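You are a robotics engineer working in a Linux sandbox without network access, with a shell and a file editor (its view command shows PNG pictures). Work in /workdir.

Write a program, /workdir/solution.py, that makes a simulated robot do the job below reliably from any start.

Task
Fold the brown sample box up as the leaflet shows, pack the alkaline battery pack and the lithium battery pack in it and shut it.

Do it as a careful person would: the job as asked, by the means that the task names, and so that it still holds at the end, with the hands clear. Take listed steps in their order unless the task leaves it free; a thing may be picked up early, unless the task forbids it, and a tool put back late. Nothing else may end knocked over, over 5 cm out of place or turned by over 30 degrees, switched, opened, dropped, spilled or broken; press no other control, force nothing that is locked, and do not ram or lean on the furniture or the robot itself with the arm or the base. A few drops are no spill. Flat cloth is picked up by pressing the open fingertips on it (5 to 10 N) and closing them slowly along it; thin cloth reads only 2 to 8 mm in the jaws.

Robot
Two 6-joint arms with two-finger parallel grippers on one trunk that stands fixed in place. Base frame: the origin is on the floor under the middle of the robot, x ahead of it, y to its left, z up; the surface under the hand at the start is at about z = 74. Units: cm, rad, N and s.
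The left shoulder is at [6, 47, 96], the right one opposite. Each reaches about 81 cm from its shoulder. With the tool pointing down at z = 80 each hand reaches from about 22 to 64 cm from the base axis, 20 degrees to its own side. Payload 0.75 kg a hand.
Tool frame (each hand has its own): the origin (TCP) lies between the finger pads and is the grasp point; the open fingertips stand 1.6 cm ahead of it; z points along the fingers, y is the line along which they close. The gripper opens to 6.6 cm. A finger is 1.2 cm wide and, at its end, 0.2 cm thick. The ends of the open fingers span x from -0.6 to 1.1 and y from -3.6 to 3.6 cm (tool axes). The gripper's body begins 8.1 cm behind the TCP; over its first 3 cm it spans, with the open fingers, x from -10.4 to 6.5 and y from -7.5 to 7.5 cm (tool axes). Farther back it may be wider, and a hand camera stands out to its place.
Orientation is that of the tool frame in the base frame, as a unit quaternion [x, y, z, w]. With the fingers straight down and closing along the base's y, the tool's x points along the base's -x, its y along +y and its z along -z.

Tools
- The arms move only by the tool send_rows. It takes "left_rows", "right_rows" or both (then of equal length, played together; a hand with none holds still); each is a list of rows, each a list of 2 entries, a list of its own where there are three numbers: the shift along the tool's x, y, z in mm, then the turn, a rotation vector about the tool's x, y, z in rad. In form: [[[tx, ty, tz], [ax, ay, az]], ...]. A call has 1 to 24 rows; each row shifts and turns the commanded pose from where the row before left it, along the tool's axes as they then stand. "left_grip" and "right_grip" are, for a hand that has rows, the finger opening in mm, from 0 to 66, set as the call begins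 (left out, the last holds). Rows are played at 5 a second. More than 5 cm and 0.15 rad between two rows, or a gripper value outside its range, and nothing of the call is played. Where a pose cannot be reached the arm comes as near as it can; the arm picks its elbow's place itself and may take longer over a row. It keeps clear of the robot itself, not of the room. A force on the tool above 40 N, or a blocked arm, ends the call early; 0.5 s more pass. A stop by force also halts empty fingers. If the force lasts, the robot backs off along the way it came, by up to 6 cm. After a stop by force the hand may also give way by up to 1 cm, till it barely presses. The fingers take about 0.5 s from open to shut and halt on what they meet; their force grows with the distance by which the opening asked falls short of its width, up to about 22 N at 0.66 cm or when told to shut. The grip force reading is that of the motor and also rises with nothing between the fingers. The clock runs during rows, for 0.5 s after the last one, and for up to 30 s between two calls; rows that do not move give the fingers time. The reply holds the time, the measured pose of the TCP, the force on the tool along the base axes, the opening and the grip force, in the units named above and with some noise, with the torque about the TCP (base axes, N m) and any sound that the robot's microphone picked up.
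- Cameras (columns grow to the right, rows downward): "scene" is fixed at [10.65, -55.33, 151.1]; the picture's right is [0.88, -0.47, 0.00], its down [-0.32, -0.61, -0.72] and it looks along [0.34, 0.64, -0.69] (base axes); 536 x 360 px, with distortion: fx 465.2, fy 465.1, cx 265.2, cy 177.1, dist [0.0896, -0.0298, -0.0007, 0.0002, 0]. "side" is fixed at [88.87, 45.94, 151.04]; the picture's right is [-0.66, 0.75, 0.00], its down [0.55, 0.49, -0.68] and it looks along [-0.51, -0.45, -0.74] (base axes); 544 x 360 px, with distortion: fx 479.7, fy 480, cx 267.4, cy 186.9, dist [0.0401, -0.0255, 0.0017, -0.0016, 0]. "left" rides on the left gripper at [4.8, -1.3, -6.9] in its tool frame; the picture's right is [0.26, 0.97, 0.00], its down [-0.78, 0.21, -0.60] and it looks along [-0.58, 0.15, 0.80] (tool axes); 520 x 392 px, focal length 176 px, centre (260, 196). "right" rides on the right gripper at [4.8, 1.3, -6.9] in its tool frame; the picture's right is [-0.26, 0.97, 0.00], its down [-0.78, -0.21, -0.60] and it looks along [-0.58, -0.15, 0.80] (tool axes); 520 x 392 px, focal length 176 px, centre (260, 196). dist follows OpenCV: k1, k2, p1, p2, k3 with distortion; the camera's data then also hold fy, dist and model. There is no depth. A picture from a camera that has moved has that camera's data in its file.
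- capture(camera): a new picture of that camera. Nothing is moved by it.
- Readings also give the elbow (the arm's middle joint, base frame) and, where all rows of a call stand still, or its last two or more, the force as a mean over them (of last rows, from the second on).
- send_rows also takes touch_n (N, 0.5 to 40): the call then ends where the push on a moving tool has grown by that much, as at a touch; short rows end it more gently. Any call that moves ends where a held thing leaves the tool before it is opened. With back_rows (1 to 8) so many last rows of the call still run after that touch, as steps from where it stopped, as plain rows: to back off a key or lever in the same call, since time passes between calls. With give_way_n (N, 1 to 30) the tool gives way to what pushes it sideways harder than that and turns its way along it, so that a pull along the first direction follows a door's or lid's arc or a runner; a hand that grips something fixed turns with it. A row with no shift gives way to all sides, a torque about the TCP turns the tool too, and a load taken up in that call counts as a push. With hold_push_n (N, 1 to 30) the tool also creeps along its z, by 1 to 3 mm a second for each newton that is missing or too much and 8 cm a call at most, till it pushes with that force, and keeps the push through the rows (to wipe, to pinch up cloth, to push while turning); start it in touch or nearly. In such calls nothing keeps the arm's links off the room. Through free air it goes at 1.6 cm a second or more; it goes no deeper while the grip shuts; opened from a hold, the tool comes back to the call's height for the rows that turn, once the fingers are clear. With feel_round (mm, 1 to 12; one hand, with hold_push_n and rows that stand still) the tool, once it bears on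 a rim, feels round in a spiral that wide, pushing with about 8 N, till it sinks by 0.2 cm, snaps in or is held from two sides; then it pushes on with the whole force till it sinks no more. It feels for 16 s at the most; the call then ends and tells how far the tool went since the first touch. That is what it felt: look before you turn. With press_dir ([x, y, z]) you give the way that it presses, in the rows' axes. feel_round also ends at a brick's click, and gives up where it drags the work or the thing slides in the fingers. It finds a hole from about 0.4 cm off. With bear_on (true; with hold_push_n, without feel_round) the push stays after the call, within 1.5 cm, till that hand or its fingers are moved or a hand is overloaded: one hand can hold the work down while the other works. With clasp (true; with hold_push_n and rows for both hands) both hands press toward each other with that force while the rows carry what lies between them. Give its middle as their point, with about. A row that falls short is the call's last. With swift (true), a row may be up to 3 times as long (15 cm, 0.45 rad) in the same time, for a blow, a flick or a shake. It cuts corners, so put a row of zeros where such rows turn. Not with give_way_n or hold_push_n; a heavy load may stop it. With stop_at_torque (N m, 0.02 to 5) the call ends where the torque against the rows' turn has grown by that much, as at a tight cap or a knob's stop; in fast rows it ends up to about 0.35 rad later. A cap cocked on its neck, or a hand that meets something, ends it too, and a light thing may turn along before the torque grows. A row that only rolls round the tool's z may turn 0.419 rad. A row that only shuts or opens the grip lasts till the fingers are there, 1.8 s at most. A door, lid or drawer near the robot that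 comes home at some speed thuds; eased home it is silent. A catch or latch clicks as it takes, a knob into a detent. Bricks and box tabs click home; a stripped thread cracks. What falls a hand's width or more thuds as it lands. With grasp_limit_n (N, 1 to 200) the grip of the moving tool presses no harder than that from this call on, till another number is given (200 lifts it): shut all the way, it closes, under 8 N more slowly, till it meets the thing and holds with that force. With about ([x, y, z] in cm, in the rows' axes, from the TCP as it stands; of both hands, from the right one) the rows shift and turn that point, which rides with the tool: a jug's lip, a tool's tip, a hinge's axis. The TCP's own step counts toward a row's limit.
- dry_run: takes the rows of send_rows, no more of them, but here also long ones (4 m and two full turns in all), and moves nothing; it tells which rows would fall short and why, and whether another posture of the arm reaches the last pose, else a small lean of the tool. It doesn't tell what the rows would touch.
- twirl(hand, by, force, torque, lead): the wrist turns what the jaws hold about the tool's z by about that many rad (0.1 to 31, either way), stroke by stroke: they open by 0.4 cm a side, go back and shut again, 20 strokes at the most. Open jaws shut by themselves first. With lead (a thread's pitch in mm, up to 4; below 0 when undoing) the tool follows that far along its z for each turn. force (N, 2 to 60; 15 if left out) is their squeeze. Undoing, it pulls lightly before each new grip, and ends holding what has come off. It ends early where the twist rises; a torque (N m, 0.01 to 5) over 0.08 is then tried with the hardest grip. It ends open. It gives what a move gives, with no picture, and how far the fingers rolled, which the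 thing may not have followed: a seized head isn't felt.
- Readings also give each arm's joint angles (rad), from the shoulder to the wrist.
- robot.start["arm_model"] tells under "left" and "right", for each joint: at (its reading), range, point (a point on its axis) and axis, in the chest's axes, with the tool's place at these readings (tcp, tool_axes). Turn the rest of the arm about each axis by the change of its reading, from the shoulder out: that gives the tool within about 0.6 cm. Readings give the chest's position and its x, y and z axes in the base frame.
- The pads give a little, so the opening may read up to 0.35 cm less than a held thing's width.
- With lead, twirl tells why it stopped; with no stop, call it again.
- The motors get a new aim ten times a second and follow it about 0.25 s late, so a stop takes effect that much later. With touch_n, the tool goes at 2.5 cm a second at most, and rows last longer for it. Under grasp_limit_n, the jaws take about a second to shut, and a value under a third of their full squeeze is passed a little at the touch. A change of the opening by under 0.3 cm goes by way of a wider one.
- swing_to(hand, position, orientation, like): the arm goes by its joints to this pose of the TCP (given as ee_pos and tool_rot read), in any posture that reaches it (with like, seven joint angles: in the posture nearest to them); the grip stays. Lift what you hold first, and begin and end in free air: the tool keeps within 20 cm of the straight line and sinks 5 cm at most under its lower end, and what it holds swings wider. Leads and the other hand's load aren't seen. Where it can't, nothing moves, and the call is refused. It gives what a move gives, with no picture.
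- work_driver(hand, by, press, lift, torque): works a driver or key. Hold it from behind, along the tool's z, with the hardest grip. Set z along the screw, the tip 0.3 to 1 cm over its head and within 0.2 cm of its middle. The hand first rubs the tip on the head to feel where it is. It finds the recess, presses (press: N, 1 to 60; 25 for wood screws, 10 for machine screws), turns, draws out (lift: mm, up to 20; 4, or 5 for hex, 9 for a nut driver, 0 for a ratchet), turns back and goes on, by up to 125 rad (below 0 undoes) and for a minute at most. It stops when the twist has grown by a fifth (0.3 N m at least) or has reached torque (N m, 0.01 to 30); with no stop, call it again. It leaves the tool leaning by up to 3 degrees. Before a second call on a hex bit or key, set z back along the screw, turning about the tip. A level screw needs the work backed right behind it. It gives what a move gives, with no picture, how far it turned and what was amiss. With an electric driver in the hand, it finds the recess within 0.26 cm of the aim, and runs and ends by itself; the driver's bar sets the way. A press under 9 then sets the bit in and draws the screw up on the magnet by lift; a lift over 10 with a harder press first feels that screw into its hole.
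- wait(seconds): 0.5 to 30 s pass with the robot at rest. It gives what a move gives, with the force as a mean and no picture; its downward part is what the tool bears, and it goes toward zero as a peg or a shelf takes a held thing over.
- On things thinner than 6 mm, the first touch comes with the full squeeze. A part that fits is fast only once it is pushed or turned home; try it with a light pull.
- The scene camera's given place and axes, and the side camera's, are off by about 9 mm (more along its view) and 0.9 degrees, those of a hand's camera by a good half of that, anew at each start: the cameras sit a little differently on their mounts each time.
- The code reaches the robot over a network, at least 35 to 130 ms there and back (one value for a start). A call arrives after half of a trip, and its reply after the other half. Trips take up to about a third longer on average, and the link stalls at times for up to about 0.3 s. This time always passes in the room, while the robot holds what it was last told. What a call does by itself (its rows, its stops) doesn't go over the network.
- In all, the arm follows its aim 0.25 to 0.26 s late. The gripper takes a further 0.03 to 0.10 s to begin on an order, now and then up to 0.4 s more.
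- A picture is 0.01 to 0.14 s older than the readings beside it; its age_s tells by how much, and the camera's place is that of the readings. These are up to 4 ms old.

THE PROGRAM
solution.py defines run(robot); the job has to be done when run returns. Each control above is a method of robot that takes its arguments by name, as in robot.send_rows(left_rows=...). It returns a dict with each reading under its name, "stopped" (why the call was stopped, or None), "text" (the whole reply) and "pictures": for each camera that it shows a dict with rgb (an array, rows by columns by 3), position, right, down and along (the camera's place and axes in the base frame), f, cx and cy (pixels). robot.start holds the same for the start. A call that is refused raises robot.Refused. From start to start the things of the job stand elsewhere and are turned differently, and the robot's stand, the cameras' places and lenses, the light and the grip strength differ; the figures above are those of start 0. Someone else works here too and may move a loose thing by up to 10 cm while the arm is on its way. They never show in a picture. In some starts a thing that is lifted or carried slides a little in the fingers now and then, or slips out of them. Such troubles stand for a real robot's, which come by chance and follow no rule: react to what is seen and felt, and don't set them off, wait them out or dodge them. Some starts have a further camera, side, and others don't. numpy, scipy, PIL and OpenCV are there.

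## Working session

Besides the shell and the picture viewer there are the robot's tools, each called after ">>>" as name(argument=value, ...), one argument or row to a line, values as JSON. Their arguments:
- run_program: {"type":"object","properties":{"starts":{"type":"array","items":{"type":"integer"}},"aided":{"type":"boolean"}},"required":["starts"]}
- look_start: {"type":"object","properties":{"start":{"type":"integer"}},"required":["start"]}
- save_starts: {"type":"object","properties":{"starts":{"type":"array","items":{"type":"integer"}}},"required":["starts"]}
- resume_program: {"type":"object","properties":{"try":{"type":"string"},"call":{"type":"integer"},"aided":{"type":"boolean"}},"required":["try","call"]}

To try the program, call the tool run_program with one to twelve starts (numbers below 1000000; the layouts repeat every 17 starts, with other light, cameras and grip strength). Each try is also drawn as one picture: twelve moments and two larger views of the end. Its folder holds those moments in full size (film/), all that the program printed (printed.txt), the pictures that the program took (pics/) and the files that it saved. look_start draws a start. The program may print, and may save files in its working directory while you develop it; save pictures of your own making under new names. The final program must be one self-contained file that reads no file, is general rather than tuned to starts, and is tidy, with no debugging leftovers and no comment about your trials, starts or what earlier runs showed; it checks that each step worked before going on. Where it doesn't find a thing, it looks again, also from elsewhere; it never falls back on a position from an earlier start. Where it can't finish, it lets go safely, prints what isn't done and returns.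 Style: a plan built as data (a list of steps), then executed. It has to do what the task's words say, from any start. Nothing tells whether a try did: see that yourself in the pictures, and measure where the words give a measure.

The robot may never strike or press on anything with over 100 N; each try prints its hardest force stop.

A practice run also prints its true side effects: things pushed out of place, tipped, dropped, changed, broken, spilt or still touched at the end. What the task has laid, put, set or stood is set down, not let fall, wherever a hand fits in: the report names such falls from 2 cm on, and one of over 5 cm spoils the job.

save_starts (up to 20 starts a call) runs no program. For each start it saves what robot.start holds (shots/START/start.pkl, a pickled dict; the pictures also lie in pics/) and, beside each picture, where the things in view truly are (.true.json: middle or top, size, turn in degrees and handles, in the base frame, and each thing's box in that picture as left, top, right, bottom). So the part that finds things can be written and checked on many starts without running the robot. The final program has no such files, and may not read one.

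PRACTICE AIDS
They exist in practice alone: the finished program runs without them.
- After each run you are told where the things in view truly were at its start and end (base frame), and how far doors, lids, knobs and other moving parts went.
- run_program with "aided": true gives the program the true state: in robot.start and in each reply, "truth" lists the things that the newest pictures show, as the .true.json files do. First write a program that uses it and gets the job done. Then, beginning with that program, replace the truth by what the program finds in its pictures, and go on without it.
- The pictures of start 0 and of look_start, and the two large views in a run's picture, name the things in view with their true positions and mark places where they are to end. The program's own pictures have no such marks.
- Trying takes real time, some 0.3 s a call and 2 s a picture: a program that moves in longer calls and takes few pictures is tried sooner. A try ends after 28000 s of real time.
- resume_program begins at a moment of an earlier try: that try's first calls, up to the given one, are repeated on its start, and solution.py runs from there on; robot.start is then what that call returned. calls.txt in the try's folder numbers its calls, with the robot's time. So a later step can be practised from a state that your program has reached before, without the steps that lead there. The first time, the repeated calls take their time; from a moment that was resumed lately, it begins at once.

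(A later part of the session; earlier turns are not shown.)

>>> run_program(
  starts=[51,52,53,56,57,58,59,61,62,65,66,67],
  aided=true,
)

```text
start 51: the program ran to its end; ended at 392 s after 211 calls; force stops 1, the hardest at 42 N; side effects: none; picture: runs/054_start51/film.png
truly, at the start (base frame, cm): brown sample box middle [48.7, -0.5, 74.1], turned -163.0 degrees; alkaline battery pack middle [38.2, 23.4, 74.9], turned -89.0 degrees; brown sample box inside top [48.7, -0.7, 74.3], turned -163.0 degrees; lithium battery pack middle [55.3, 24.1, 74.9], turned -143.0 degrees; brown sample box right side middle [39.1, -3.4, 74.1], turned to 0.0 degrees (shut 90.0, open 0.0); brown sample box right front ear middle [36.3, 5.8, 74.1], turned to 0.0 degrees (shut 90.0, open 0.0); brown sample box right back ear middle [41.9, -12.5, 74.1], turned to 0.0 degrees (shut 90.0, open 0.0); brown sample box inner wall middle [44.7, 12.7, 74.1], turned to 0.0 degrees (shut 90.0, open 0.0); brown sample box wall top middle [45.3, 10.7, 74.1], turned to 0.0 degrees (shut 90.0, open 0.0); brown sample box front wall middle [45.9, 8.6, 74.1], turned to -0.0 degrees (shut 90.0, open 0.0); brown sample box back wall middle [51.4, -9.7, 74.1], turned to -0.0 degrees (shut 90.0, open 0.0); brown sample box right lid wing middle [45.4, -21.2, 74.1], turned to 0.0 degrees (shut 90.0, open 0.0); brown sample box left front ear middle [55.5, 11.5, 74.1], turned to 0.0 degrees (shut 90.0, open 0.0); brown sample box lid middle [54.1, -18.3, 74.1], turned to -0.0 degrees (shut 90.0, open 0.0); brown sample box left side middle [58.3, 2.4, 74.1], turned to 0.0 degrees (shut 90.0, open 0.0); brown sample box left back ear middle [61.0, -6.7, 74.1], turned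 to 0.0 degrees (shut 90.0, open 0.0)
truly, at the end (base frame, cm): brown sample box middle [34.6, -0.2, 74.2], turned -175.0 degrees; alkaline battery pack middle [33.0, 37.1, 74.9], turned -1.0 degrees; brown sample box inside top [34.6, -0.4, 74.3], turned -175.0 degrees; lithium battery pack middle [33.1, 29.0, 74.9], turned 179.0 degrees; brown sample box right back ear middle [25.5, -10.4, 74.1], turned to 1.2 degrees (shut 90.0, open 0.0); brown sample box right side middle [24.7, -1.0, 74.1], turned to -2.9 degrees (shut 90.0, open 0.0); brown sample box inner wall middle [33.5, 13.6, 74.2], turned to -0.0 degrees (shut 90.0, open 0.0); brown sample box wall top middle [33.7, 11.5, 74.2], turned to 0.5 degrees (shut 90.0, open 0.0); brown sample box back wall middle [35.4, -9.7, 74.2], turned to 0.1 degrees (shut 90.0, open 0.0); brown sample box front wall middle [33.8, 9.3, 74.2], turned to 0.4 degrees (shut 90.0, open 0.0); brown sample box left front ear middle [43.8, 10.2, 74.3], turned to 0.4 degrees (shut 90.0, open 0.0); brown sample box right lid wing middle [27.1, -19.7, 74.2], turned to 0.3 degrees (shut 90.0, open 0.0); brown sample box lid middle [36.2, -18.7, 74.2], turned to -0.1 degrees (shut 90.0, open 0.0); brown sample box right front ear middle [23.9, 8.5, 74.1], turned to 0.9 degrees (shut 90.0, open 0.0); brown sample box left back ear middle [45.4, -8.8, 74.3], turned to 0.4 degrees (shut 90.0, open 0.0); brown sample box left side middle [44.6, 0.6, 74.3], turned to 3.2 degrees (shut 90.0, open 0.0)
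truly, parts that move: brown sample box right side turns from 90 (shut) to 0 (open) degrees: 0 at the start, -9 to 1.2 on the way, -2.9 at the end; brown sample box right front ear turns from 90 (shut) to 0 (open) degrees: 0 at the start, 0 to 1.3 on the way, 0.9 at the end; brown sample box right back ear turns from 90 (shut) to 0 (open) degrees: 0 at the start, 0 to 2.7 on the way, 1.2 at the end; brown sample box inner wall turns from 90 (shut) to 0 (open) degrees: 0 at the start, 0 to 0 on the way, -0 at the end; brown sample box wall top turns from 90 (shut) to 0 (open) degrees: 0 at the start, 0 to 0.8 on the way, 0.5 at the end; brown sample box front wall turns from 90 (shut) to 0 (open) degrees: -0 at the start, -0.1 to 1.1 on the way, 0.4 at the end; brown sample box back wall turns from 90 (shut) to 0 (open) degrees: -0 at the start, -0.7 to 0.4 on the way, 0.1 at the end; brown sample box right lid wing turns from 90 (shut) to 0 (open) degrees: 0 at the start, 0 to 0.4 on the way, 0.3 at the end
draw the blank within reach: the box is not where it was
lift the near side off the table: a move was stopped: stopped in row 16 (right hand): the force on the tool passed its limit at 42 N (the readings are
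lift the near side off the table: a move was stopped: out of reach
STOPPED 5 attempts were in vain ['lift the near side off the table']

start 52: the program ran to its end; ended at 1195 s after 603 calls; force stops 0; side effects: none; picture: runs/054_start52/film.png
truly, at the start (base frame, cm): brown sample box middle [39.4, -12.5, 74.1], turned 158.0 degrees; alkaline battery pack middle [33.2, 9.8, 74.9], turned 153.0 degrees; brown sample box inside top [39.4, -12.7, 74.3], turned 158.0 degrees; lithium battery pack middle [45.1, 14.9, 74.9], turned -114.0 degrees; brown sample box back wall middle [35.9, -21.4, 74.1], turned to -0.0 degrees (shut 90.0, open 0.0); brown sample box left back ear middle [45.2, -25.0, 74.1], turned to 0.0 degrees (shut 90.0, open 0.0); brown sample box left side middle [48.7, -16.2, 74.1], turned to 0.0 degrees (shut 90.0, open 0.0); brown sample box right back ear middle [26.6, -17.6, 74.1], turned to 0.0 degrees (shut 90.0, open 0.0); brown sample box right side middle [30.1, -8.8, 74.1], turned to 0.0 degrees (shut 90.0, open 0.0); brown sample box right front ear middle [33.7, 0.1, 74.1], turned to 0.0 degrees (shut 90.0, open 0.0); brown sample box lid middle [32.6, -29.7, 74.1], turned to 0.0 degrees (shut 90.0, open 0.0); brown sample box front wall middle [42.9, -3.6, 74.1], turned to -0.0 degrees (shut 90.0, open 0.0); brown sample box inner wall middle [44.5, 0.4, 74.1], turned to 0.0 degrees (shut 90.0, open 0.0); brown sample box left lid wing middle [40.9, -33.3, 74.1], turned to 0.0 degrees (shut 90.0, open 0.0); brown sample box right lid wing middle [24.0, -26.6, 74.1], turned to 0.0 degrees (shut 90.0, open 0.0); brown sample box wall top middle [43.7, -1.6, 74.1], turned to 0.0 degrees (shut 90.0, open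 0.0)
truly, at the end (base frame, cm): brown sample box inside top [37.8, 3.1, 74.3], turned -179.0 degrees; brown sample box wall top middle [37.6, 10.7, 77.8], turned to 92.7 degrees (shut 90.0, open 0.0); brown sample box front wall middle [37.6, 11.0, 76.0], turned to 89.2 degrees (shut 90.0, open 0.0); brown sample box back wall middle [37.9, -4.4, 76.0], turned to 88.9 degrees (shut 90.0, open 0.0); brown sample box inner wall middle [37.6, 10.3, 76.0], turned to 86.2 degrees (shut 90.0, open 0.0); brown sample box lid flap middle [37.6, 9.9, 75.7], turned to 86.3 degrees (shut 90.0, open 0.0); brown sample box lid middle [37.8, 2.8, 77.5], turned to 93.8 degrees (shut 90.0, open 0.0); brown sample box left side middle [45.9, 3.5, 76.0], turned to 89.4 degrees (shut 90.0, open 0.0); brown sample box left lid wing middle [45.5, 3.1, 76.1], turned to 88.1 degrees (shut 90.0, open 0.0); brown sample box right side middle [29.6, 3.2, 76.0], turned to 89.3 degrees (shut 90.0, open 0.0); brown sample box right lid wing middle [30.0, 2.8, 76.1], turned to 87.7 degrees (shut 90.0, open 0.0); box leaflet middle [69.4, -13.0, 87.3], turned -85.0 degrees; yellow t-shirt middle [61.5, 31.9, 75.1], its own corners (two of the hem, then the upper outer ends) [[73.5, 34.3, 75.3], [73.3, 27.8, 74.9], [64.7, 24.9, 74.9], [64.8, 39.2, 75.1]], the middle of its top edge [74.0, 32.2, 74.8], 27% lying open
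truly, parts that move: brown sample box back wall turns from 90 (shut) to 0 (open) degrees: -0 at the start, -0.7 to 90.8 on the way, 88.9 at the end; brown sample box left back ear turns from 90 (shut) to 0 (open) degrees: 0 at the start, -27.9 to 157.2 on the way, 90.7 at the end; brown sample box left side turns from 90 (shut) to 0 (open) degrees: 0 at the start, -0.1 to 146.4 on the way, 89.4 at the end; brown sample box right back ear turns from 90 (shut) to 0 (open) degrees: 0 at the start, -59 to 154.1 on the way, 89.4 at the end; brown sample box right side turns from 90 (shut) to 0 (open) degrees: 0 at the start, 0 to 154.6 on the way, 89.3 at the end; brown sample box right front ear turns from 90 (shut) to 0 (open) degrees: 0 at the start, -59.1 to 155.8 on the way, 89.5 at the end; brown sample box lid turns from 90 (shut) to 0 (open) degrees: 0 at the start, -10 to 93.8 on the way, 93.8 at the end; brown sample box front wall turns from 90 (shut) to 0 (open) degrees: -0 at the start, -0.1 to 90 on the way, 89.2 at the end
pack the alkaline battery pack: slipped (fault)
pack the lithium battery pack: a move was stopped: stopped in row 9 (left hand): the held thing left the tool; the commanded pose is now the measured 
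DONE #599 t1191 37.8 3.3 -179 | F:89 T:93 I:86 B:89 L:94 P:86 s+:89 w+:88 e++:89 e+-:90 s-:89 w-:88 e-+:91 e--:89

start 53: the program ran to its end; ended at 1612 s after 922 calls; force stops 0; side effects: none; picture: runs/054_start53/film.png
truly, at the start (base frame, cm): brown sample box middle [42.9, -11.7, 74.1], turned 178.0 degrees; alkaline battery pack middle [36.4, 9.3, 74.9], turned -173.0 degrees; brown sample box inside top [42.9, -11.9, 74.3], turned 178.0 degrees; lithium battery pack middle [54.0, 10.8, 74.9], turned 22.0 degrees; brown sample box back wall middle [42.5, -21.2, 74.1], turned to -0.0 degrees (shut 90.0, open 0.0); brown sample box right back ear middle [32.5, -20.7, 74.1], turned to 0.0 degrees (shut 90.0, open 0.0); brown sample box lid middle [42.1, -30.2, 74.1], turned to -0.0 degrees (shut 90.0, open 0.0); brown sample box right lid wing middle [33.0, -30.1, 74.1], turned to 0.0 degrees (shut 90.0, open 0.0); brown sample box right side middle [32.9, -11.3, 74.1], turned to 0.0 degrees (shut 90.0, open 0.0); brown sample box left back ear middle [52.5, -21.6, 74.1], turned to 0.0 degrees (shut 90.0, open 0.0); brown sample box left lid wing middle [51.2, -30.9, 74.1], turned to 0.0 degrees (shut 90.0, open 0.0); brown sample box lid flap middle [41.8, -38.8, 74.1], turned to 0.0 degrees (shut 90.0, open 0.0); box leaflet middle [64.2, -18.7, 87.3], turned -94.0 degrees; brown sample box left side middle [52.9, -12.1, 74.1], turned to 0.0 degrees (shut 90.0, open 0.0); brown sample box front wall middle [43.3, -2.2, 74.1], turned to -0.0 degrees (shut 90.0, open 0.0); brown sample box right front ear middle [33.3, -1.7, 74.1], turned to 0.0 degrees (shut 90.0, open 0.0)
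truly, at the end (base frame, cm): brown sample box middle [38.0, 3.3, 74.1], turned -179.0 degrees; alkaline battery pack middle [34.5, 2.9, 75.2], turned 93.0 degrees; brown sample box inside top [38.0, 3.1, 74.3], turned -179.0 degrees; lithium battery pack middle [41.3, 2.8, 75.2], turned 91.0 degrees; brown sample box lid flap middle [38.1, -1.7, 91.6], turned to 42.3 degrees (shut 90.0, open 0.0); brown sample box lid middle [38.2, -4.8, 84.0], turned to 53.3 degrees (shut 90.0, open 0.0); brown sample box wall top middle [37.9, 10.6, 77.9], turned to 88.6 degrees (shut 90.0, open 0.0); brown sample box right lid wing middle [30.0, -3.6, 83.9], turned to 71.8 degrees (shut 90.0, open 0.0); brown sample box front wall middle [37.9, 11.0, 76.0], turned to 89.2 degrees (shut 90.0, open 0.0); brown sample box left lid wing middle [45.8, -3.3, 83.9], turned to 89.9 degrees (shut 90.0, open 0.0); brown sample box inner wall middle [37.9, 10.3, 76.0], turned to 90.3 degrees (shut 90.0, open 0.0); brown sample box back wall middle [38.2, -5.5, 75.6], turned to 52.0 degrees (shut 90.0, open 0.0); brown sample box right back ear middle [32.1, -4.2, 76.0], turned to 88.2 degrees (shut 90.0, open 0.0); brown sample box left back ear middle [44.2, -4.1, 76.0], turned to 85.9 degrees (shut 90.0, open 0.0); brown sample box left side middle [46.2, 3.4, 76.0], turned to 89.3 degrees (shut 90.0, open 0.0); brown sample box right side middle [29.8, 3.1, 76.0], turned to 88.7 degrees (shut 90.0, open 0.0)
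truly, parts that move: brown sample box back wall turns from 90 (shut) to 0 (open) degrees: -0 at the start, -0.1 to 90.7 on the way, 52 at the end; brown sample box right back ear turns from 90 (shut) to 0 (open) degrees: 0 at the start, -64 to 153.6 on the way, 88.2 at the end; brown sample box lid turns from 90 (shut) to 0 (open) degrees: -0 at the start, -7.9 to 88.3 on the way, 53.3 at the end; brown sample box right lid wing turns from 90 (shut) to 0 (open) degrees: 0 at the start, 0 to 151.3 on the way, 71.8 at the end; brown sample box right side turns from 90 (shut) to 0 (open) degrees: 0 at the start, 0 to 156.1 on the way, 88.7 at the end; brown sample box left back ear turns from 90 (shut) to 0 (open) degrees: 0 at the start, -12.9 to 147.3 on the way, 85.9 at the end; brown sample box left lid wing turns from 90 (shut) to 0 (open) degrees: 0 at the start, -0.1 to 153.5 on the way, 89.9 at the end; brown sample box lid flap turns from 90 (shut) to 0 (open) degrees: 0 at the start, -50.7 to 115.4 on the way, 42.3 at the end
move the packs out of the way: slipped (fault)
fold the near side up: the box is not where it was
turn the near front ear in: the box is not where it was
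fold the front wall up: the box is not where it was
pack the lithium battery pack: the box is not where it was
pack the lithium battery pack: the box is not where it was
STOPPED 4 attempts were in vain ['shut the lid and tuck its flap in']

start 56: the program ran to its end; ended at 494 s after 241 calls; force stops 1, the hardest at 40 N; side effects: none; picture: runs/054_start56/film.png
truly, at the start (base frame, cm): brown sample box middle [33.8, -14.9, 74.1], turned 1.0 degrees; alkaline battery pack middle [31.4, 23.9, 74.9], turned -98.0 degrees; brown sample box inside top [33.8, -14.7, 74.3], turned 1.0 degrees; lithium battery pack middle [45.2, 20.2, 74.9], turned -84.0 degrees; brown sample box left side middle [23.7, -15.0, 74.1], turned to 0.0 degrees (shut 90.0, open 0.0); brown sample box back wall middle [33.6, -5.4, 74.1], turned to -0.0 degrees (shut 90.0, open 0.0); brown sample box front wall middle [33.9, -24.4, 74.1], turned to -0.0 degrees (shut 90.0, open 0.0); brown sample box right side middle [43.8, -14.8, 74.1], turned to 0.0 degrees (shut 90.0, open 0.0); brown sample box wall top middle [33.9, -26.6, 74.1], turned to 0.0 degrees (shut 90.0, open 0.0); brown sample box left back ear middle [23.6, -5.6, 74.1], turned to 0.0 degrees (shut 90.0, open 0.0); brown sample box left front ear middle [23.9, -24.6, 74.1], turned to 0.0 degrees (shut 90.0, open 0.0); brown sample box lid flap middle [33.4, 12.2, 74.1], turned to 0.0 degrees (shut 90.0, open 0.0); brown sample box inner wall middle [33.9, -28.8, 74.1], turned to 0.0 degrees (shut 90.0, open 0.0); brown sample box right back ear middle [43.6, -5.3, 74.1], turned to 0.0 degrees (shut 90.0, open 0.0); brown sample box right front ear middle [43.9, -24.4, 74.1], turned to 0.0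 degrees (shut 90.0, open 0.0); brown sample box lid middle [33.5, 3.6, 74.1], turned to -0.0 degrees (shut 90.0, open 0.0)
truly, at the end (base frame, cm): brown sample box middle [39.0, -1.5, 74.1], turned -1.0 degrees; alkaline battery pack middle [32.7, 46.9, 74.9], turned 0.0 degrees; brown sample box inside top [39.0, -1.3, 74.3], turned -1.0 degrees; lithium battery pack middle [32.9, 38.9, 74.9], turned 0.0 degrees; brown sample box left front ear middle [32.6, -8.6, 76.4], turned to 91.7 degrees (shut 90.0, open 0.0); brown sample box front wall middle [38.7, -11.0, 74.2], turned to 0.1 degrees (shut 90.0, open 0.0); brown sample box wall top middle [38.7, -13.2, 74.2], turned to 0.4 degrees (shut 90.0, open 0.0); brown sample box right front ear middle [47.7, -11.2, 75.9], turned to -16.7 degrees (shut 90.0, open 0.0); brown sample box inner wall middle [38.6, -15.4, 74.2], turned to -0.0 degrees (shut 90.0, open 0.0); brown sample box right side middle [47.2, -1.7, 76.0], turned to 85.9 degrees (shut 90.0, open 0.0); brown sample box lid middle [39.4, 17.0, 74.4], turned to -1.2 degrees (shut 90.0, open 0.0); brown sample box left side middle [30.5, -1.3, 76.0], turned to 80.0 degrees (shut 90.0, open 0.0); brown sample box back wall middle [39.2, 8.0, 74.2], turned to 2.2 degrees (shut 90.0, open 0.0); brown sample box left lid wing middle [30.4, 17.5, 74.5], turned to 1.1 degrees (shut 90.0, open 0.0); brown sample box right lid wing middle [48.5, 17.1, 74.5], turned to 1.1 degrees (shut 90.0, open 0.0); brown sample box right back ear middle [48.1, 7.6, 75.9], turned to -16.7 degrees (shut 90.0, open 0.0)
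truly, parts that move: brown sample box left side turns from 90 (shut) to 0 (open) degrees: 0 at the start, 0 to 158.4 on the way, 80 at the end; brown sample box back wall turns from 90 (shut) to 0 (open) degrees: -0 at the start, -0.1 to 18 on the way, 2.2 at the end; brown sample box front wall turns from 90 (shut) to 0 (open) degrees: -0 at the start, -0.1 to 3 on the way, 0.1 at the end; brown sample box right side turns from 90 (shut) to 0 (open) degrees: 0 at the start, -2.2 to 149.2 on the way, 85.9 at the end; brown sample box wall top turns from 90 (shut) to 0 (open) degrees: 0 at the start, 0 to 0.7 on the way, 0.4 at the end; brown sample box left back ear turns from 90 (shut) to 0 (open) degrees: 0 at the start, -71.7 to 1.1 on the way, -37.3 at the end; brown sample box left front ear turns from 90 (shut) to 0 (open) degrees: 0 at the start, -71.8 to 157.5 on the way, 91.7 at the end; brown sample box lid flap turns from 90 (shut) to 0 (open) degrees: 0 at the start, 0 to 0.2 on the way, 0.2 at the end
turn the near back ear in: a move was stopped: stopped in row 6 (left hand): the force on the tool passed its limit at 40 N (the readings are from aft
STOPPED 4 attempts were in vain ['turn the near back ear in']

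start 57: the program ran to its end; ended at 1181 s after 615 calls; force stops 0; side effects: none; picture: runs/054_start57/film.png
truly, at the start (base frame, cm): brown sample box middle [43.4, -2.2, 74.1], turned -176.0 degrees; alkaline battery pack middle [34.4, 30.0, 74.9], turned 106.0 degrees; brown sample box inside top [43.4, -2.4, 74.3], turned -176.0 degrees; lithium battery pack middle [49.7, 22.7, 74.9], turned 64.0 degrees; brown sample box right side middle [33.4, -2.9, 74.1], turned to 0.0 degrees (shut 90.0, open 0.0); brown sample box right back ear middle [34.1, -12.4, 74.1], turned to 0.0 degrees (shut 90.0, open 0.0); brown sample box right front ear middle [32.8, 6.6, 74.1], turned to 0.0 degrees (shut 90.0, open 0.0); brown sample box back wall middle [44.1, -11.7, 74.1], turned to -0.0 degrees (shut 90.0, open 0.0); brown sample box front wall middle [42.7, 7.3, 74.1], turned to -0.0 degrees (shut 90.0, open 0.0); brown sample box wall top middle [42.6, 9.5, 74.1], turned to 0.0 degrees (shut 90.0, open 0.0); brown sample box inner wall middle [42.4, 11.6, 74.1], turned to 0.0 degrees (shut 90.0, open 0.0); brown sample box right lid wing middle [35.7, -21.6, 74.1], turned to 0.0 degrees (shut 90.0, open 0.0); brown sample box left side middle [53.4, -1.5, 74.1], turned to 0.0 degrees (shut 90.0, open 0.0); brown sample box lid middle [44.8, -20.7, 74.1], turned to -0.0 degrees (shut 90.0, open 0.0); brown sample box left back ear middle [54.0, -10.9, 74.1], turned to 0.0 degrees (shut 90.0, open 0.0); brown sample box left front ear middle [52.7, 8.1, 74.1], turned to 0.0 degrees (shut 90.0, open 0.0)
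truly, at the end (base frame, cm): brown sample box inside top [37.0, 1.9, 74.3], turned -177.0 degrees; brown sample box wall top middle [36.6, 9.4, 77.8], turned to 93.5 degrees (shut 90.0, open 0.0); brown sample box front wall middle [36.6, 9.7, 76.0], turned to 89.2 degrees (shut 90.0, open 0.0); brown sample box inner wall middle [36.7, 9.0, 76.0], turned to 85.4 degrees (shut 90.0, open 0.0); brown sample box lid flap middle [36.7, 8.5, 76.0], turned to 83.8 degrees (shut 90.0, open 0.0); brown sample box back wall middle [37.4, -5.7, 76.0], turned to 86.3 degrees (shut 90.0, open 0.0); brown sample box lid middle [37.1, 1.3, 77.6], turned to 95.3 degrees (shut 90.0, open 0.0); brown sample box right side middle [28.9, 1.6, 76.0], turned to 89.7 degrees (shut 90.0, open 0.0); brown sample box left side middle [45.1, 2.4, 76.0], turned to 91.1 degrees (shut 90.0, open 0.0); brown sample box right lid wing middle [29.3, 1.1, 76.2], turned to 87.0 degrees (shut 90.0, open 0.0); brown sample box left lid wing middle [44.8, 1.9, 76.2], turned to 88.2 degrees (shut 90.0, open 0.0); box leaflet middle [68.5, -14.2, 87.3], turned -89.0 degrees; yellow t-shirt middle [61.5, 41.9, 75.1], its own corners (two of the hem, then the upper outer ends) [[73.5, 44.3, 75.3], [73.3, 37.8, 74.9], [64.7, 34.9, 74.9], [64.8, 49.2, 75.1]], the middle of its top edge [74.0, 42.2, 74.8], 27% lying open
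truly, parts that move: brown sample box right side turns from 90 (shut) to 0 (open) degrees: 0 at the start, 0 to 156.1 on the way, 89.7 at the end; brown sample box right back ear turns from 90 (shut) to 0 (open) degrees: 0 at the start, -64.1 to 154.5 on the way, 90.2 at the end; brown sample box right front ear turns from 90 (shut) to 0 (open) degrees: 0 at the start, -64.1 to 160.9 on the way, 89.5 at the end; brown sample box back wall turns from 90 (shut) to 0 (open) degrees: -0 at the start, -0.8 to 90.9 on the way, 86.3 at the end; brown sample box front wall turns from 90 (shut) to 0 (open) degrees: -0 at the start, -0.2 to 90.8 on the way, 89.2 at the end; brown sample box wall top turns from 90 (shut) to 0 (open) degrees: 0 at the start, 0 to 98.9 on the way, 93.5 at the end; brown sample box inner wall turns from 90 (shut) to 0 (open) degrees: 0 at the start, 0 to 106.6 on the way, 85.4 at the end; brown sample box right lid wing turns from 90 (shut) to 0 (open) degrees: 0 at the start, 0 to 146.9 on the way, 87 at the end
lift the far side off the table: the right hand cannot reach [47.6  2.7 75.9]
turn the near front ear in: the box is not where it was
pack the lithium battery pack: slipped (fault)
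DONE #611 t1177 37.0 2.0 -177 | F:89 T:94 I:85 B:86 L:95 P:84 s+:90 w+:87 e++:90 e+-:90 s-:91 w-:88 e-+:91 e--:90

start 58: the program ran to its end; ended at 1146 s after 607 calls; force stops 0; side effects: none; picture: runs/054_start58/film.png
truly, at the start (base frame, cm): brown sample box middle [43.5, -12.3, 74.1], turned 151.0 degrees; alkaline battery pack middle [50.0, 11.5, 74.9], turned 168.0 degrees; brown sample box inside top [43.4, -12.4, 74.3], turned 151.0 degrees; lithium battery pack middle [53.3, 21.8, 74.9], turned -24.0 degrees; brown sample box right front ear middle [39.3, 0.9, 74.1], turned to 0.0 degrees (shut 90.0, open 0.0); brown sample box right side middle [34.7, -7.5, 74.1], turned to 0.0 degrees (shut 90.0, open 0.0); brown sample box right back ear middle [30.2, -15.8, 74.1], turned to 0.0 degrees (shut 90.0, open 0.0); brown sample box inner wall middle [50.1, -0.1, 74.1], turned to 0.0 degrees (shut 90.0, open 0.0); brown sample box wall top middle [49.1, -2.0, 74.1], turned to 0.0 degrees (shut 90.0, open 0.0); brown sample box right lid wing middle [26.5, -24.4, 74.1], turned to 0.0 degrees (shut 90.0, open 0.0); brown sample box back wall middle [38.9, -20.6, 74.1], turned to -0.0 degrees (shut 90.0, open 0.0); brown sample box front wall middle [48.0, -3.9, 74.1], turned to -0.0 degrees (shut 90.0, open 0.0); brown sample box lid middle [34.6, -28.5, 74.1], turned to -0.0 degrees (shut 90.0, open 0.0); brown sample box left side middle [52.3, -17.1, 74.1], turned to 0.0 degrees (shut 90.0, open 0.0); brown sample box left back ear middle [47.7, -25.3, 74.1], turned to 0.0 degrees (shut 90.0, open 0.0); brown sample box lid flap middle [30.5, -36.0, 74.1], turned to 0.0 degrees (shut 90.0, open 0.0)
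truly, at the end (base frame, cm): brown sample box inside top [37.7, 1.7, 74.3], turned -176.0 degrees; brown sample box wall top middle [37.1, 9.2, 77.8], turned to 91.6 degrees (shut 90.0, open 0.0); brown sample box front wall middle [37.1, 9.6, 76.0], turned to 89.2 degrees (shut 90.0, open 0.0); brown sample box inner wall middle [37.2, 8.9, 76.0], turned to 87.3 degrees (shut 90.0, open 0.0); brown sample box lid flap middle [37.2, 8.5, 75.7], turned to 87.1 degrees (shut 90.0, open 0.0); brown sample box back wall middle [38.2, -5.8, 76.0], turned to 89.6 degrees (shut 90.0, open 0.0); brown sample box lid middle [37.7, 1.4, 77.5], turned to 93.1 degrees (shut 90.0, open 0.0); brown sample box left lid wing middle [45.4, 2.1, 76.1], turned to 88.5 degrees (shut 90.0, open 0.0); brown sample box left side middle [45.8, 2.5, 76.0], turned to 89.3 degrees (shut 90.0, open 0.0); brown sample box right lid wing middle [29.9, 1.0, 76.1], turned to 87.0 degrees (shut 90.0, open 0.0); brown sample box right side middle [29.5, 1.3, 76.0], turned to 89.4 degrees (shut 90.0, open 0.0); box leaflet middle [68.7, -16.3, 87.3], turned -95.0 degrees; yellow t-shirt middle [61.5, 37.0, 75.1], its own corners (two of the hem, then the upper outer ends) [[73.5, 39.3, 75.3], [73.3, 32.8, 74.9], [64.7, 29.9, 74.9], [64.8, 44.2, 75.1]], the middle of its top edge [74.0, 37.2, 74.8], 27% lying open
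truly, parts that move: brown sample box right front ear turns from 90 (shut) to 0 (open) degrees: 0 at the start, -62.8 to 154.5 on the way, 89.4 at the end; brown sample box right side turns from 90 (shut) to 0 (open) degrees: 0 at the start, 0 to 155.7 on the way, 89.4 at the end; brown sample box right back ear turns from 90 (shut) to 0 (open) degrees: 0 at the start, -62.8 to 158 on the way, 90.7 at the end; brown sample box inner wall turns from 90 (shut) to 0 (open) degrees: 0 at the start, 0 to 109.1 on the way, 87.3 at the end; brown sample box wall top turns from 90 (shut) to 0 (open) degrees: 0 at the start, 0 to 98.6 on the way, 91.6 at the end; brown sample box right lid wing turns from 90 (shut) to 0 (open) degrees: 0 at the start, 0 to 147.3 on the way, 87 at the end; brown sample box back wall turns from 90 (shut) to 0 (open) degrees: -0 at the start, -0.8 to 91.1 on the way, 89.6 at the end; brown sample box front wall turns from 90 (shut) to 0 (open) degrees: -0 at the start, -0.1 to 90.7 on the way, 89.2 at the end
draw the blank within reach: the box is not where it was
pack the alkaline battery pack: slipped (fault)
DONE #603 t1143 37.7 1.9 -176 | F:89 T:92 I:87 B:90 L:93 P:87 s+:89 w+:87 e++:91 e+-:89 s-:89 w-:88 e-+:89 e--:89

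start 59: the program ran to its end; ended at 1228 s after 611 calls; force stops 0; side effects: none; picture: runs/054_start59/film.png
truly, at the start (base frame, cm): brown sample box middle [40.2, -19.1, 74.1], turned -177.0 degrees; alkaline battery pack middle [34.1, 10.8, 74.9], turned 12.0 degrees; brown sample box inside top [40.2, -19.2, 74.3], turned -177.0 degrees; lithium battery pack middle [58.9, 8.6, 74.9], turned -165.0 degrees; brown sample box right side middle [30.2, -19.6, 74.1], turned to 0.0 degrees (shut 90.0, open 0.0); brown sample box back wall middle [40.7, -28.6, 74.1], turned to -0.0 degrees (shut 90.0, open 0.0); brown sample box right back ear middle [30.7, -29.0, 74.1], turned to 0.0 degrees (shut 90.0, open 0.0); brown sample box front wall middle [39.7, -9.5, 74.1], turned to -0.0 degrees (shut 90.0, open 0.0); brown sample box right front ear middle [29.7, -10.0, 74.1], turned to 0.0 degrees (shut 90.0, open 0.0); brown sample box wall top middle [39.5, -7.4, 74.1], turned to 0.0 degrees (shut 90.0, open 0.0); brown sample box left side middle [50.2, -18.5, 74.1], turned to 0.0 degrees (shut 90.0, open 0.0); brown sample box inner wall middle [39.4, -5.2, 74.1], turned to 0.0 degrees (shut 90.0, open 0.0); brown sample box left back ear middle [50.6, -28.0, 74.1], turned to 0.0 degrees (shut 90.0, open 0.0); brown sample box left front ear middle [49.6, -8.9, 74.1], turned to 0.0 degrees (shut 90.0, open 0.0); brown sample box lid middle [41.1, -37.6, 74.1], turned to -0.0 degrees (shut 90.0, open 0.0); brown sample box right lid wing middle [32.1, -38.3, 74.1], turned to 0.0 degrees (shut 90.0, open 0.0)
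truly, at the end (base frame, cm): brown sample box inside top [37.7, -0.3, 74.3], turned -180.0 degrees; brown sample box wall top middle [37.6, 7.3, 77.8], turned to 90.8 degrees (shut 90.0, open 0.0); brown sample box front wall middle [37.6, 7.6, 76.0], turned to 89.2 degrees (shut 90.0, open 0.0); brown sample box inner wall middle [37.7, 6.9, 76.0], turned to 88.1 degrees (shut 90.0, open 0.0); brown sample box back wall middle [37.7, -7.8, 76.0], turned to 89.0 degrees (shut 90.0, open 0.0); brown sample box lid flap middle [37.7, 6.5, 75.7], turned to 86.4 degrees (shut 90.0, open 0.0); brown sample box lid middle [37.7, -0.6, 77.5], turned to 93.6 degrees (shut 90.0, open 0.0); brown sample box left side middle [45.9, 0.0, 76.0], turned to 89.3 degrees (shut 90.0, open 0.0); brown sample box left lid wing middle [45.4, -0.4, 76.1], turned to 87.9 degrees (shut 90.0, open 0.0); brown sample box right side middle [29.5, -0.1, 76.0], turned to 90.0 degrees (shut 90.0, open 0.0); brown sample box right lid wing middle [29.9, -0.5, 76.1], turned to 87.7 degrees (shut 90.0, open 0.0); box leaflet middle [69.9, -24.6, 87.3], turned -88.0 degrees; yellow t-shirt middle [61.5, 26.9, 75.1], its own corners (two of the hem, then the upper outer ends) [[73.5, 29.3, 75.3], [73.3, 22.8, 74.9], [64.7, 19.9, 74.9], [64.8, 34.2, 75.1]], the middle of its top edge [74.0, 27.2, 74.8], 27% lying open
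truly, parts that move: brown sample box right side turns from 90 (shut) to 0 (open) degrees: 0 at the start, 0 to 157.9 on the way, 90 at the end; brown sample box back wall turns from 90 (shut) to 0 (open) degrees: -0 at the start, -0.9 to 90.7 on the way, 89 at the end; brown sample box right back ear turns from 90 (shut) to 0 (open) degrees: 0 at the start, -70.1 to 154.3 on the way, 89.7 at the end; brown sample box front wall turns from 90 (shut) to 0 (open) degrees: -0 at the start, -0.2 to 91.1 on the way, 89.2 at the end; brown sample box right front ear turns from 90 (shut) to 0 (open) degrees: 0 at the start, -70.1 to 157.4 on the way, 89.5 at the end; brown sample box wall top turns from 90 (shut) to 0 (open) degrees: 0 at the start, -0.5 to 98.7 on the way, 90.8 at the end; brown sample box left side turns from 90 (shut) to 0 (open) degrees: 0 at the start, -0.1 to 143.2 on the way, 89.3 at the end; brown sample box inner wall turns from 90 (shut) to 0 (open) degrees: 0 at the start, 0 to 111.3 on the way, 88.1 at the end
DONE #607 t1224 37.7 -0.1 -180 | F:89 T:91 I:88 B:89 L:94 P:86 s+:90 w+:88 e++:90 e+-:90 s-:89 w-:88 e-+:89 e--:89

start 61: the program ran to its end; ended at 341 s after 185 calls; force stops 0; side effects: none; picture: runs/054_start61/film.png
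truly, at the start (base frame, cm): brown sample box middle [47.3, -8.8, 74.1], turned 168.0 degrees; alkaline battery pack middle [44.7, 17.7, 74.9], turned 105.0 degrees; brown sample box inside top [47.2, -9.0, 74.3], turned 168.0 degrees; lithium battery pack middle [58.3, 11.1, 74.9], turned -176.0 degrees; brown sample box right back ear middle [35.5, -16.0, 74.1], turned to 0.0 degrees (shut 90.0, open 0.0); brown sample box right side middle [37.5, -6.7, 74.1], turned to 0.0 degrees (shut 90.0, open 0.0); brown sample box right lid wing middle [34.5, -25.3, 74.1], turned to 0.0 degrees (shut 90.0, open 0.0); brown sample box back wall middle [45.3, -18.1, 74.1], turned to -0.0 degrees (shut 90.0, open 0.0); brown sample box right front ear middle [39.5, 2.6, 74.1], turned to 0.0 degrees (shut 90.0, open 0.0); brown sample box lid middle [43.4, -26.9, 74.1], turned to -0.0 degrees (shut 90.0, open 0.0); brown sample box front wall middle [49.2, 0.5, 74.1], turned to -0.0 degrees (shut 90.0, open 0.0); brown sample box wall top middle [49.7, 2.7, 74.1], turned to 0.0 degrees (shut 90.0, open 0.0); brown sample box left back ear middle [55.1, -20.1, 74.1], turned to 0.0 degrees (shut 90.0, open 0.0); brown sample box lid flap middle [41.7, -35.3, 74.1], turned to 0.0 degrees (shut 90.0, open 0.0); brown sample box left side middle [57.1, -10.9, 74.1], turned to 0.0 degrees (shut 90.0, open 0.0); brown sample box inner wall middle [50.1, 4.8, 74.1], turned to 0.0 degrees (shut 90.0, open 0.0)
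truly, at the end (base frame, cm): brown sample box middle [36.6, 2.5, 74.2], turned -177.0 degrees; alkaline battery pack middle [32.5, 38.4, 74.9], turned -180.0 degrees; brown sample box inside top [36.6, 2.3, 74.3], turned -177.0 degrees; lithium battery pack middle [32.8, 30.3, 74.9], turned -180.0 degrees; brown sample box right back ear middle [27.0, -7.4, 74.2], turned to 1.3 degrees (shut 90.0, open 0.0); brown sample box right side middle [26.6, 2.0, 74.1], turned to -2.8 degrees (shut 90.0, open 0.0); brown sample box inner wall middle [35.9, 16.4, 74.2], turned to -0.0 degrees (shut 90.0, open 0.0); brown sample box wall top middle [36.0, 14.2, 74.2], turned to 0.4 degrees (shut 90.0, open 0.0); brown sample box back wall middle [37.0, -7.0, 74.2], turned to -0.3 degrees (shut 90.0, open 0.0); brown sample box front wall middle [36.1, 12.0, 74.2], turned to 0.5 degrees (shut 90.0, open 0.0); brown sample box left front ear middle [45.8, 12.6, 75.1], turned to -0.4 degrees (shut 90.0, open 0.0); brown sample box right lid wing middle [28.4, -16.7, 74.2], turned to 1.0 degrees (shut 90.0, open 0.0); brown sample box right front ear middle [26.1, 11.6, 74.1], turned to 1.2 degrees (shut 90.0, open 0.0); brown sample box lid middle [37.4, -16.0, 74.2], turned to 0.1 degrees (shut 90.0, open 0.0); brown sample box left back ear middle [46.7, -6.5, 75.1], turned to -0.3 degrees (shut 90.0, open 0.0); brown sample box left side middle [46.3, 3.0, 75.1], turned to 31.7 degrees (shut 90.0, open 0.0)
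truly, parts that move: brown sample box right back ear turns from 90 (shut) to 0 (open) degrees: 0 at the start, 0 to 2.7 on the way, 1.3 at the end; brown sample box right side turns from 90 (shut) to 0 (open) degrees: 0 at the start, -11.8 to 13.8 on the way, -2.8 at the end; brown sample box right lid wing turns from 90 (shut) to 0 (open) degrees: 0 at the start, 0 to 1.1 on the way, 1 at the end; brown sample box back wall turns from 90 (shut) to 0 (open) degrees: -0 at the start, -0.9 to 1.1 on the way, -0.3 at the end; brown sample box right front ear turns from 90 (shut) to 0 (open) degrees: 0 at the start, 0 to 1.7 on the way, 1.2 at the end; brown sample box lid turns from 90 (shut) to 0 (open) degrees: -0 at the start, -0.5 to 0.2 on the way, 0.1 at the end; brown sample box front wall turns from 90 (shut) to 0 (open) degrees: -0 at the start, -0.1 to 1 on the way, 0.5 at the end; brown sample box wall top turns from 90 (shut) to 0 (open) degrees: 0 at the start, 0 to 0.6 on the way, 0.4 at the end
STOPPED 5 attempts were in vain ['lift the near side off the table']

start 62: the program ran to its end; ended at 1119 s after 581 calls; force stops 0; side effects: none; picture: runs/054_start62/film.png
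truly, at the start (base frame, cm): brown sample box middle [41.4, -7.9, 74.1], turned 146.0 degrees; alkaline battery pack middle [35.6, 21.5, 74.9], turned 10.0 degrees; brown sample box inside top [41.3, -8.1, 74.3], turned 146.0 degrees; lithium battery pack middle [47.3, 12.8, 74.9], turned -179.0 degrees; brown sample box right front ear middle [38.6, 5.6, 74.1], turned to 0.0 degrees (shut 90.0, open 0.0); brown sample box back wall middle [36.0, -15.8, 74.1], turned to -0.0 degrees (shut 90.0, open 0.0); brown sample box right back ear middle [27.9, -10.1, 74.1], turned to 0.0 degrees (shut 90.0, open 0.0); brown sample box lid middle [30.9, -23.2, 74.1], turned to -0.0 degrees (shut 90.0, open 0.0); brown sample box right lid wing middle [23.3, -18.3, 74.1], turned to 0.0 degrees (shut 90.0, open 0.0); brown sample box right side middle [33.2, -2.2, 74.1], turned to 0.0 degrees (shut 90.0, open 0.0); brown sample box left back ear middle [44.3, -21.4, 74.1], turned to 0.0 degrees (shut 90.0, open 0.0); brown sample box left lid wing middle [38.3, -28.5, 74.1], turned to 0.0 degrees (shut 90.0, open 0.0); brown sample box wall top middle [48.1, 1.7, 74.1], turned to 0.0 degrees (shut 90.0, open 0.0); brown sample box inner wall middle [49.3, 3.5, 74.1], turned to 0.0 degrees (shut 90.0, open 0.0); brown sample box front wall middle [46.8, -0.1, 74.1], turned to -0.0 degrees (shut 90.0, open 0.0); brown sample box left side middle [49.7, -13.6, 74.1], turned to 0.0 degrees (shut 90.0, open 0.0)
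truly, at the end (base frame, cm): brown sample box inside top [37.4, 2.6, 74.3], turned -178.0 degrees; brown sample box wall top middle [37.1, 10.1, 77.8], turned to 91.4 degrees (shut 90.0, open 0.0); brown sample box lid flap middle [37.2, 9.3, 77.0], turned to 86.0 degrees (shut 90.0, open 0.0); brown sample box front wall middle [37.1, 10.5, 76.0], turned to 89.2 degrees (shut 90.0, open 0.0); brown sample box inner wall middle [37.1, 9.8, 76.0], turned to 87.5 degrees (shut 90.0, open 0.0); brown sample box back wall middle [37.6, -5.0, 76.0], turned to 85.6 degrees (shut 90.0, open 0.0); brown sample box lid middle [37.4, 2.0, 78.1], turned to 92.2 degrees (shut 90.0, open 0.0); brown sample box left lid wing middle [45.1, 2.5, 76.7], turned to 88.1 degrees (shut 90.0, open 0.0); brown sample box right lid wing middle [29.6, 2.1, 76.7], turned to 88.0 degrees (shut 90.0, open 0.0); brown sample box left side middle [45.5, 3.0, 76.0], turned to 89.3 degrees (shut 90.0, open 0.0); brown sample box right side middle [29.2, 2.5, 76.0], turned to 89.4 degrees (shut 90.0, open 0.0); box leaflet middle [68.7, -13.1, 87.3], turned -88.0 degrees; yellow t-shirt middle [61.5, 36.9, 75.1], its own corners (two of the hem, then the upper outer ends) [[73.5, 39.3, 75.3], [73.3, 32.8, 74.9], [64.7, 29.9, 74.9], [64.8, 44.2, 75.1]], the middle of its top edge [74.0, 37.2, 74.8], 27% lying open
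truly, parts that move: brown sample box right front ear turns from 90 (shut) to 0 (open) degrees: 0 at the start, -49.3 to 151 on the way, 89.5 at the end; brown sample box back wall turns from 90 (shut) to 0 (open) degrees: -0 at the start, -0.9 to 90.7 on the way, 85.6 at the end; brown sample box right back ear turns from 90 (shut) to 0 (open) degrees: 0 at the start, -49.3 to 152.2 on the way, 89.1 at the end; brown sample box lid turns from 90 (shut) to 0 (open) degrees: -0 at the start, -9.7 to 93.8 on the way, 92.2 at the end; brown sample box right lid wing turns from 90 (shut) to 0 (open) degrees: 0 at the start, 0 to 149.5 on the way, 88 at the end; brown sample box right side turns from 90 (shut) to 0 (open) degrees: 0 at the start, 0 to 151.8 on the way, 89.4 at the end; brown sample box left back ear turns from 90 (shut) to 0 (open) degrees: 0 at the start, -27.9 to 155.1 on the way, 89.1 at the end; brown sample box left lid wing turns from 90 (shut) to 0 (open) degrees: 0 at the start, 0 to 149.6 on the way, 88.1 at the end
DONE #577 t1116 37.3 2.8 -178 | F:89 T:91 I:88 B:86 L:92 P:86 s+:89 w+:88 e++:89 e+-:90 s-:89 w-:88 e-+:89 e--:89

start 65: the program ran to its end; ended at 403 s after 226 calls; force stops 2, the hardest at 47 N; side effects: none; picture: runs/054_start65/film.png
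truly, at the start (base frame, cm): brown sample box middle [43.9, -6.1, 74.1], turned -163.0 degrees; alkaline battery pack middle [42.9, 31.2, 74.9], turned -132.0 degrees; brown sample box inside top [43.9, -6.2, 74.3], turned -163.0 degrees; lithium battery pack middle [38.2, 16.3, 74.9], turned -77.0 degrees; brown sample box inner wall middle [39.7, 7.2, 74.1], turned to 0.0 degrees (shut 90.0, open 0.0); brown sample box wall top middle [40.4, 5.1, 74.1], turned to 0.0 degrees (shut 90.0, open 0.0); brown sample box left front ear middle [50.5, 6.1, 74.1], turned to 0.0 degrees (shut 90.0, open 0.0); brown sample box front wall middle [41.0, 3.0, 74.1], turned to -0.0 degrees (shut 90.0, open 0.0); brown sample box right front ear middle [31.5, 0.1, 74.1], turned to 0.0 degrees (shut 90.0, open 0.0); brown sample box right side middle [34.3, -9.1, 74.1], turned to 0.0 degrees (shut 90.0, open 0.0); brown sample box right back ear middle [37.2, -18.1, 74.1], turned to 0.0 degrees (shut 90.0, open 0.0); brown sample box left side middle [53.4, -3.1, 74.1], turned to 0.0 degrees (shut 90.0, open 0.0); yellow t-shirt middle [66.5, 41.9, 75.1], its own corners (two of the hem, then the upper outer ends) [[78.5, 44.3, 75.3], [78.3, 37.8, 74.9], [69.7, 34.9, 74.9], [69.8, 49.2, 75.1]], the middle of its top edge [79.0, 42.2, 74.8], 27% lying open; brown sample box back wall middle [46.7, -15.2, 74.1], turned to -0.0 degrees (shut 90.0, open 0.0); brown sample box right lid wing middle [40.9, -26.7, 74.1], turned to 0.0 degrees (shut 90.0, open 0.0); brown sample box lid middle [49.4, -23.7, 74.1], turned to -0.0 degrees (shut 90.0, open 0.0)
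truly, at the end (base frame, cm): brown sample box middle [36.4, 0.7, 74.2], turned -178.0 degrees; alkaline battery pack middle [33.5, 29.5, 74.9], turned 180.0 degrees; brown sample box inside top [36.4, 0.5, 74.3], turned -178.0 degrees; lithium battery pack middle [33.3, 37.4, 74.9], turned -1.0 degrees; brown sample box inner wall middle [35.9, 14.6, 74.2], turned to 0.0 degrees (shut 90.0, open 0.0); brown sample box left front ear middle [45.7, 10.7, 75.2], turned to -0.1 degrees (shut 90.0, open 0.0); brown sample box wall top middle [36.0, 12.4, 74.2], turned to 0.7 degrees (shut 90.0, open 0.0); brown sample box lid middle [37.0, -17.8, 74.1], turned to 0.2 degrees (shut 90.0, open 0.0); brown sample box front wall middle [36.0, 10.2, 74.2], turned to -0.1 degrees (shut 90.0, open 0.0); brown sample box left lid wing middle [46.1, -17.7, 74.2], turned to 0.3 degrees (shut 90.0, open 0.0); brown sample box left back ear middle [46.4, -8.4, 75.2], turned to 0.1 degrees (shut 90.0, open 0.0); brown sample box back wall middle [36.7, -8.8, 74.2], turned to -0.3 degrees (shut 90.0, open 0.0); brown sample box lid flap middle [37.3, -26.3, 74.2], turned to 0.1 degrees (shut 90.0, open 0.0); brown sample box right lid wing middle [28.0, -18.4, 74.2], turned to 1.5 degrees (shut 90.0, open 0.0); brown sample box right front ear middle [26.1, 10.0, 74.2], turned to 1.3 degrees (shut 90.0, open 0.0); brown sample box left side middle [46.1, 1.1, 75.2], turned to 34.5 degrees (shut 90.0, open 0.0)
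truly, parts that move: brown sample box inner wall turns from 90 (shut) to 0 (open) degrees: 0 at the start, 0 to 0 on the way, 0 at the end; brown sample box wall top turns from 90 (shut) to 0 (open) degrees: 0 at the start, 0 to 0.9 on the way, 0.7 at the end; brown sample box left front ear turns from 90 (shut) to 0 (open) degrees: 0 at the start, -0.1 to 0.2 on the way, -0.1 at the end; brown sample box front wall turns from 90 (shut) to 0 (open) degrees: -0 at the start, -0.1 to 1 on the way, -0.1 at the end; brown sample box right front ear turns from 90 (shut) to 0 (open) degrees: 0 at the start, 0 to 2.1 on the way, 1.3 at the end; brown sample box right side turns from 90 (shut) to 0 (open) degrees: 0 at the start, -12.7 to 29.8 on the way, 0.5 at the end; brown sample box right back ear turns from 90 (shut) to 0 (open) degrees: 0 at the start, 0 to 3.3 on the way, 1.2 at the end; brown sample box left side turns from 90 (shut) to 0 (open) degrees: 0 at the start, -1.7 to 39 on the way, 34.5 at the end
move the packs out of the way: slipped (fault)
move the packs out of the way: a move was stopped: stopped in row 4 (left hand): the force on the tool passed its limit at 47 N (the readings are from
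lift the near side off the table: a move was stopped: stopped in row 20 (right hand): the force on the tool passed its limit at 42 N (the readings are
STOPPED 5 attempts were in vain ['lift the near side off the table']

start 66: the program ran to its end; ended at 1293 s after 634 calls; force stops 0; side effects: none; picture: runs/054_start66/film.png
truly, at the start (base frame, cm): brown sample box middle [38.3, -17.6, 74.1], turned 148.0 degrees; alkaline battery pack middle [33.0, 15.2, 74.9], turned 9.0 degrees; brown sample box inside top [38.2, -17.7, 74.3], turned 148.0 degrees; lithium battery pack middle [49.3, 1.0, 74.9], turned 5.0 degrees; brown sample box back wall middle [33.2, -25.7, 74.1], turned to -0.0 degrees (shut 90.0, open 0.0); brown sample box left back ear middle [41.7, -30.9, 74.1], turned to 0.0 degrees (shut 90.0, open 0.0); brown sample box left side middle [46.8, -22.9, 74.1], turned to 0.0 degrees (shut 90.0, open 0.0); brown sample box lid middle [28.4, -33.3, 74.1], turned to -0.0 degrees (shut 90.0, open 0.0); brown sample box left lid wing middle [36.0, -38.3, 74.1], turned to 0.0 degrees (shut 90.0, open 0.0); brown sample box right back ear middle [24.8, -20.3, 74.1], turned to 0.0 degrees (shut 90.0, open 0.0); brown sample box right side middle [29.8, -12.3, 74.1], turned to 0.0 degrees (shut 90.0, open 0.0); brown sample box front wall middle [43.3, -9.5, 74.1], turned to -0.0 degrees (shut 90.0, open 0.0); brown sample box left front ear middle [51.8, -14.8, 74.1], turned to 0.0 degrees (shut 90.0, open 0.0); box leaflet middle [63.6, -27.9, 87.3], turned -95.0 degrees; brown sample box right lid wing middle [20.6, -28.7, 74.1], turned to 0.0 degrees (shut 90.0, open 0.0); brown sample box wall top middle [44.5, -7.7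, 74.1], turned to 0.0 degrees (shut 90.0, open 0.0)
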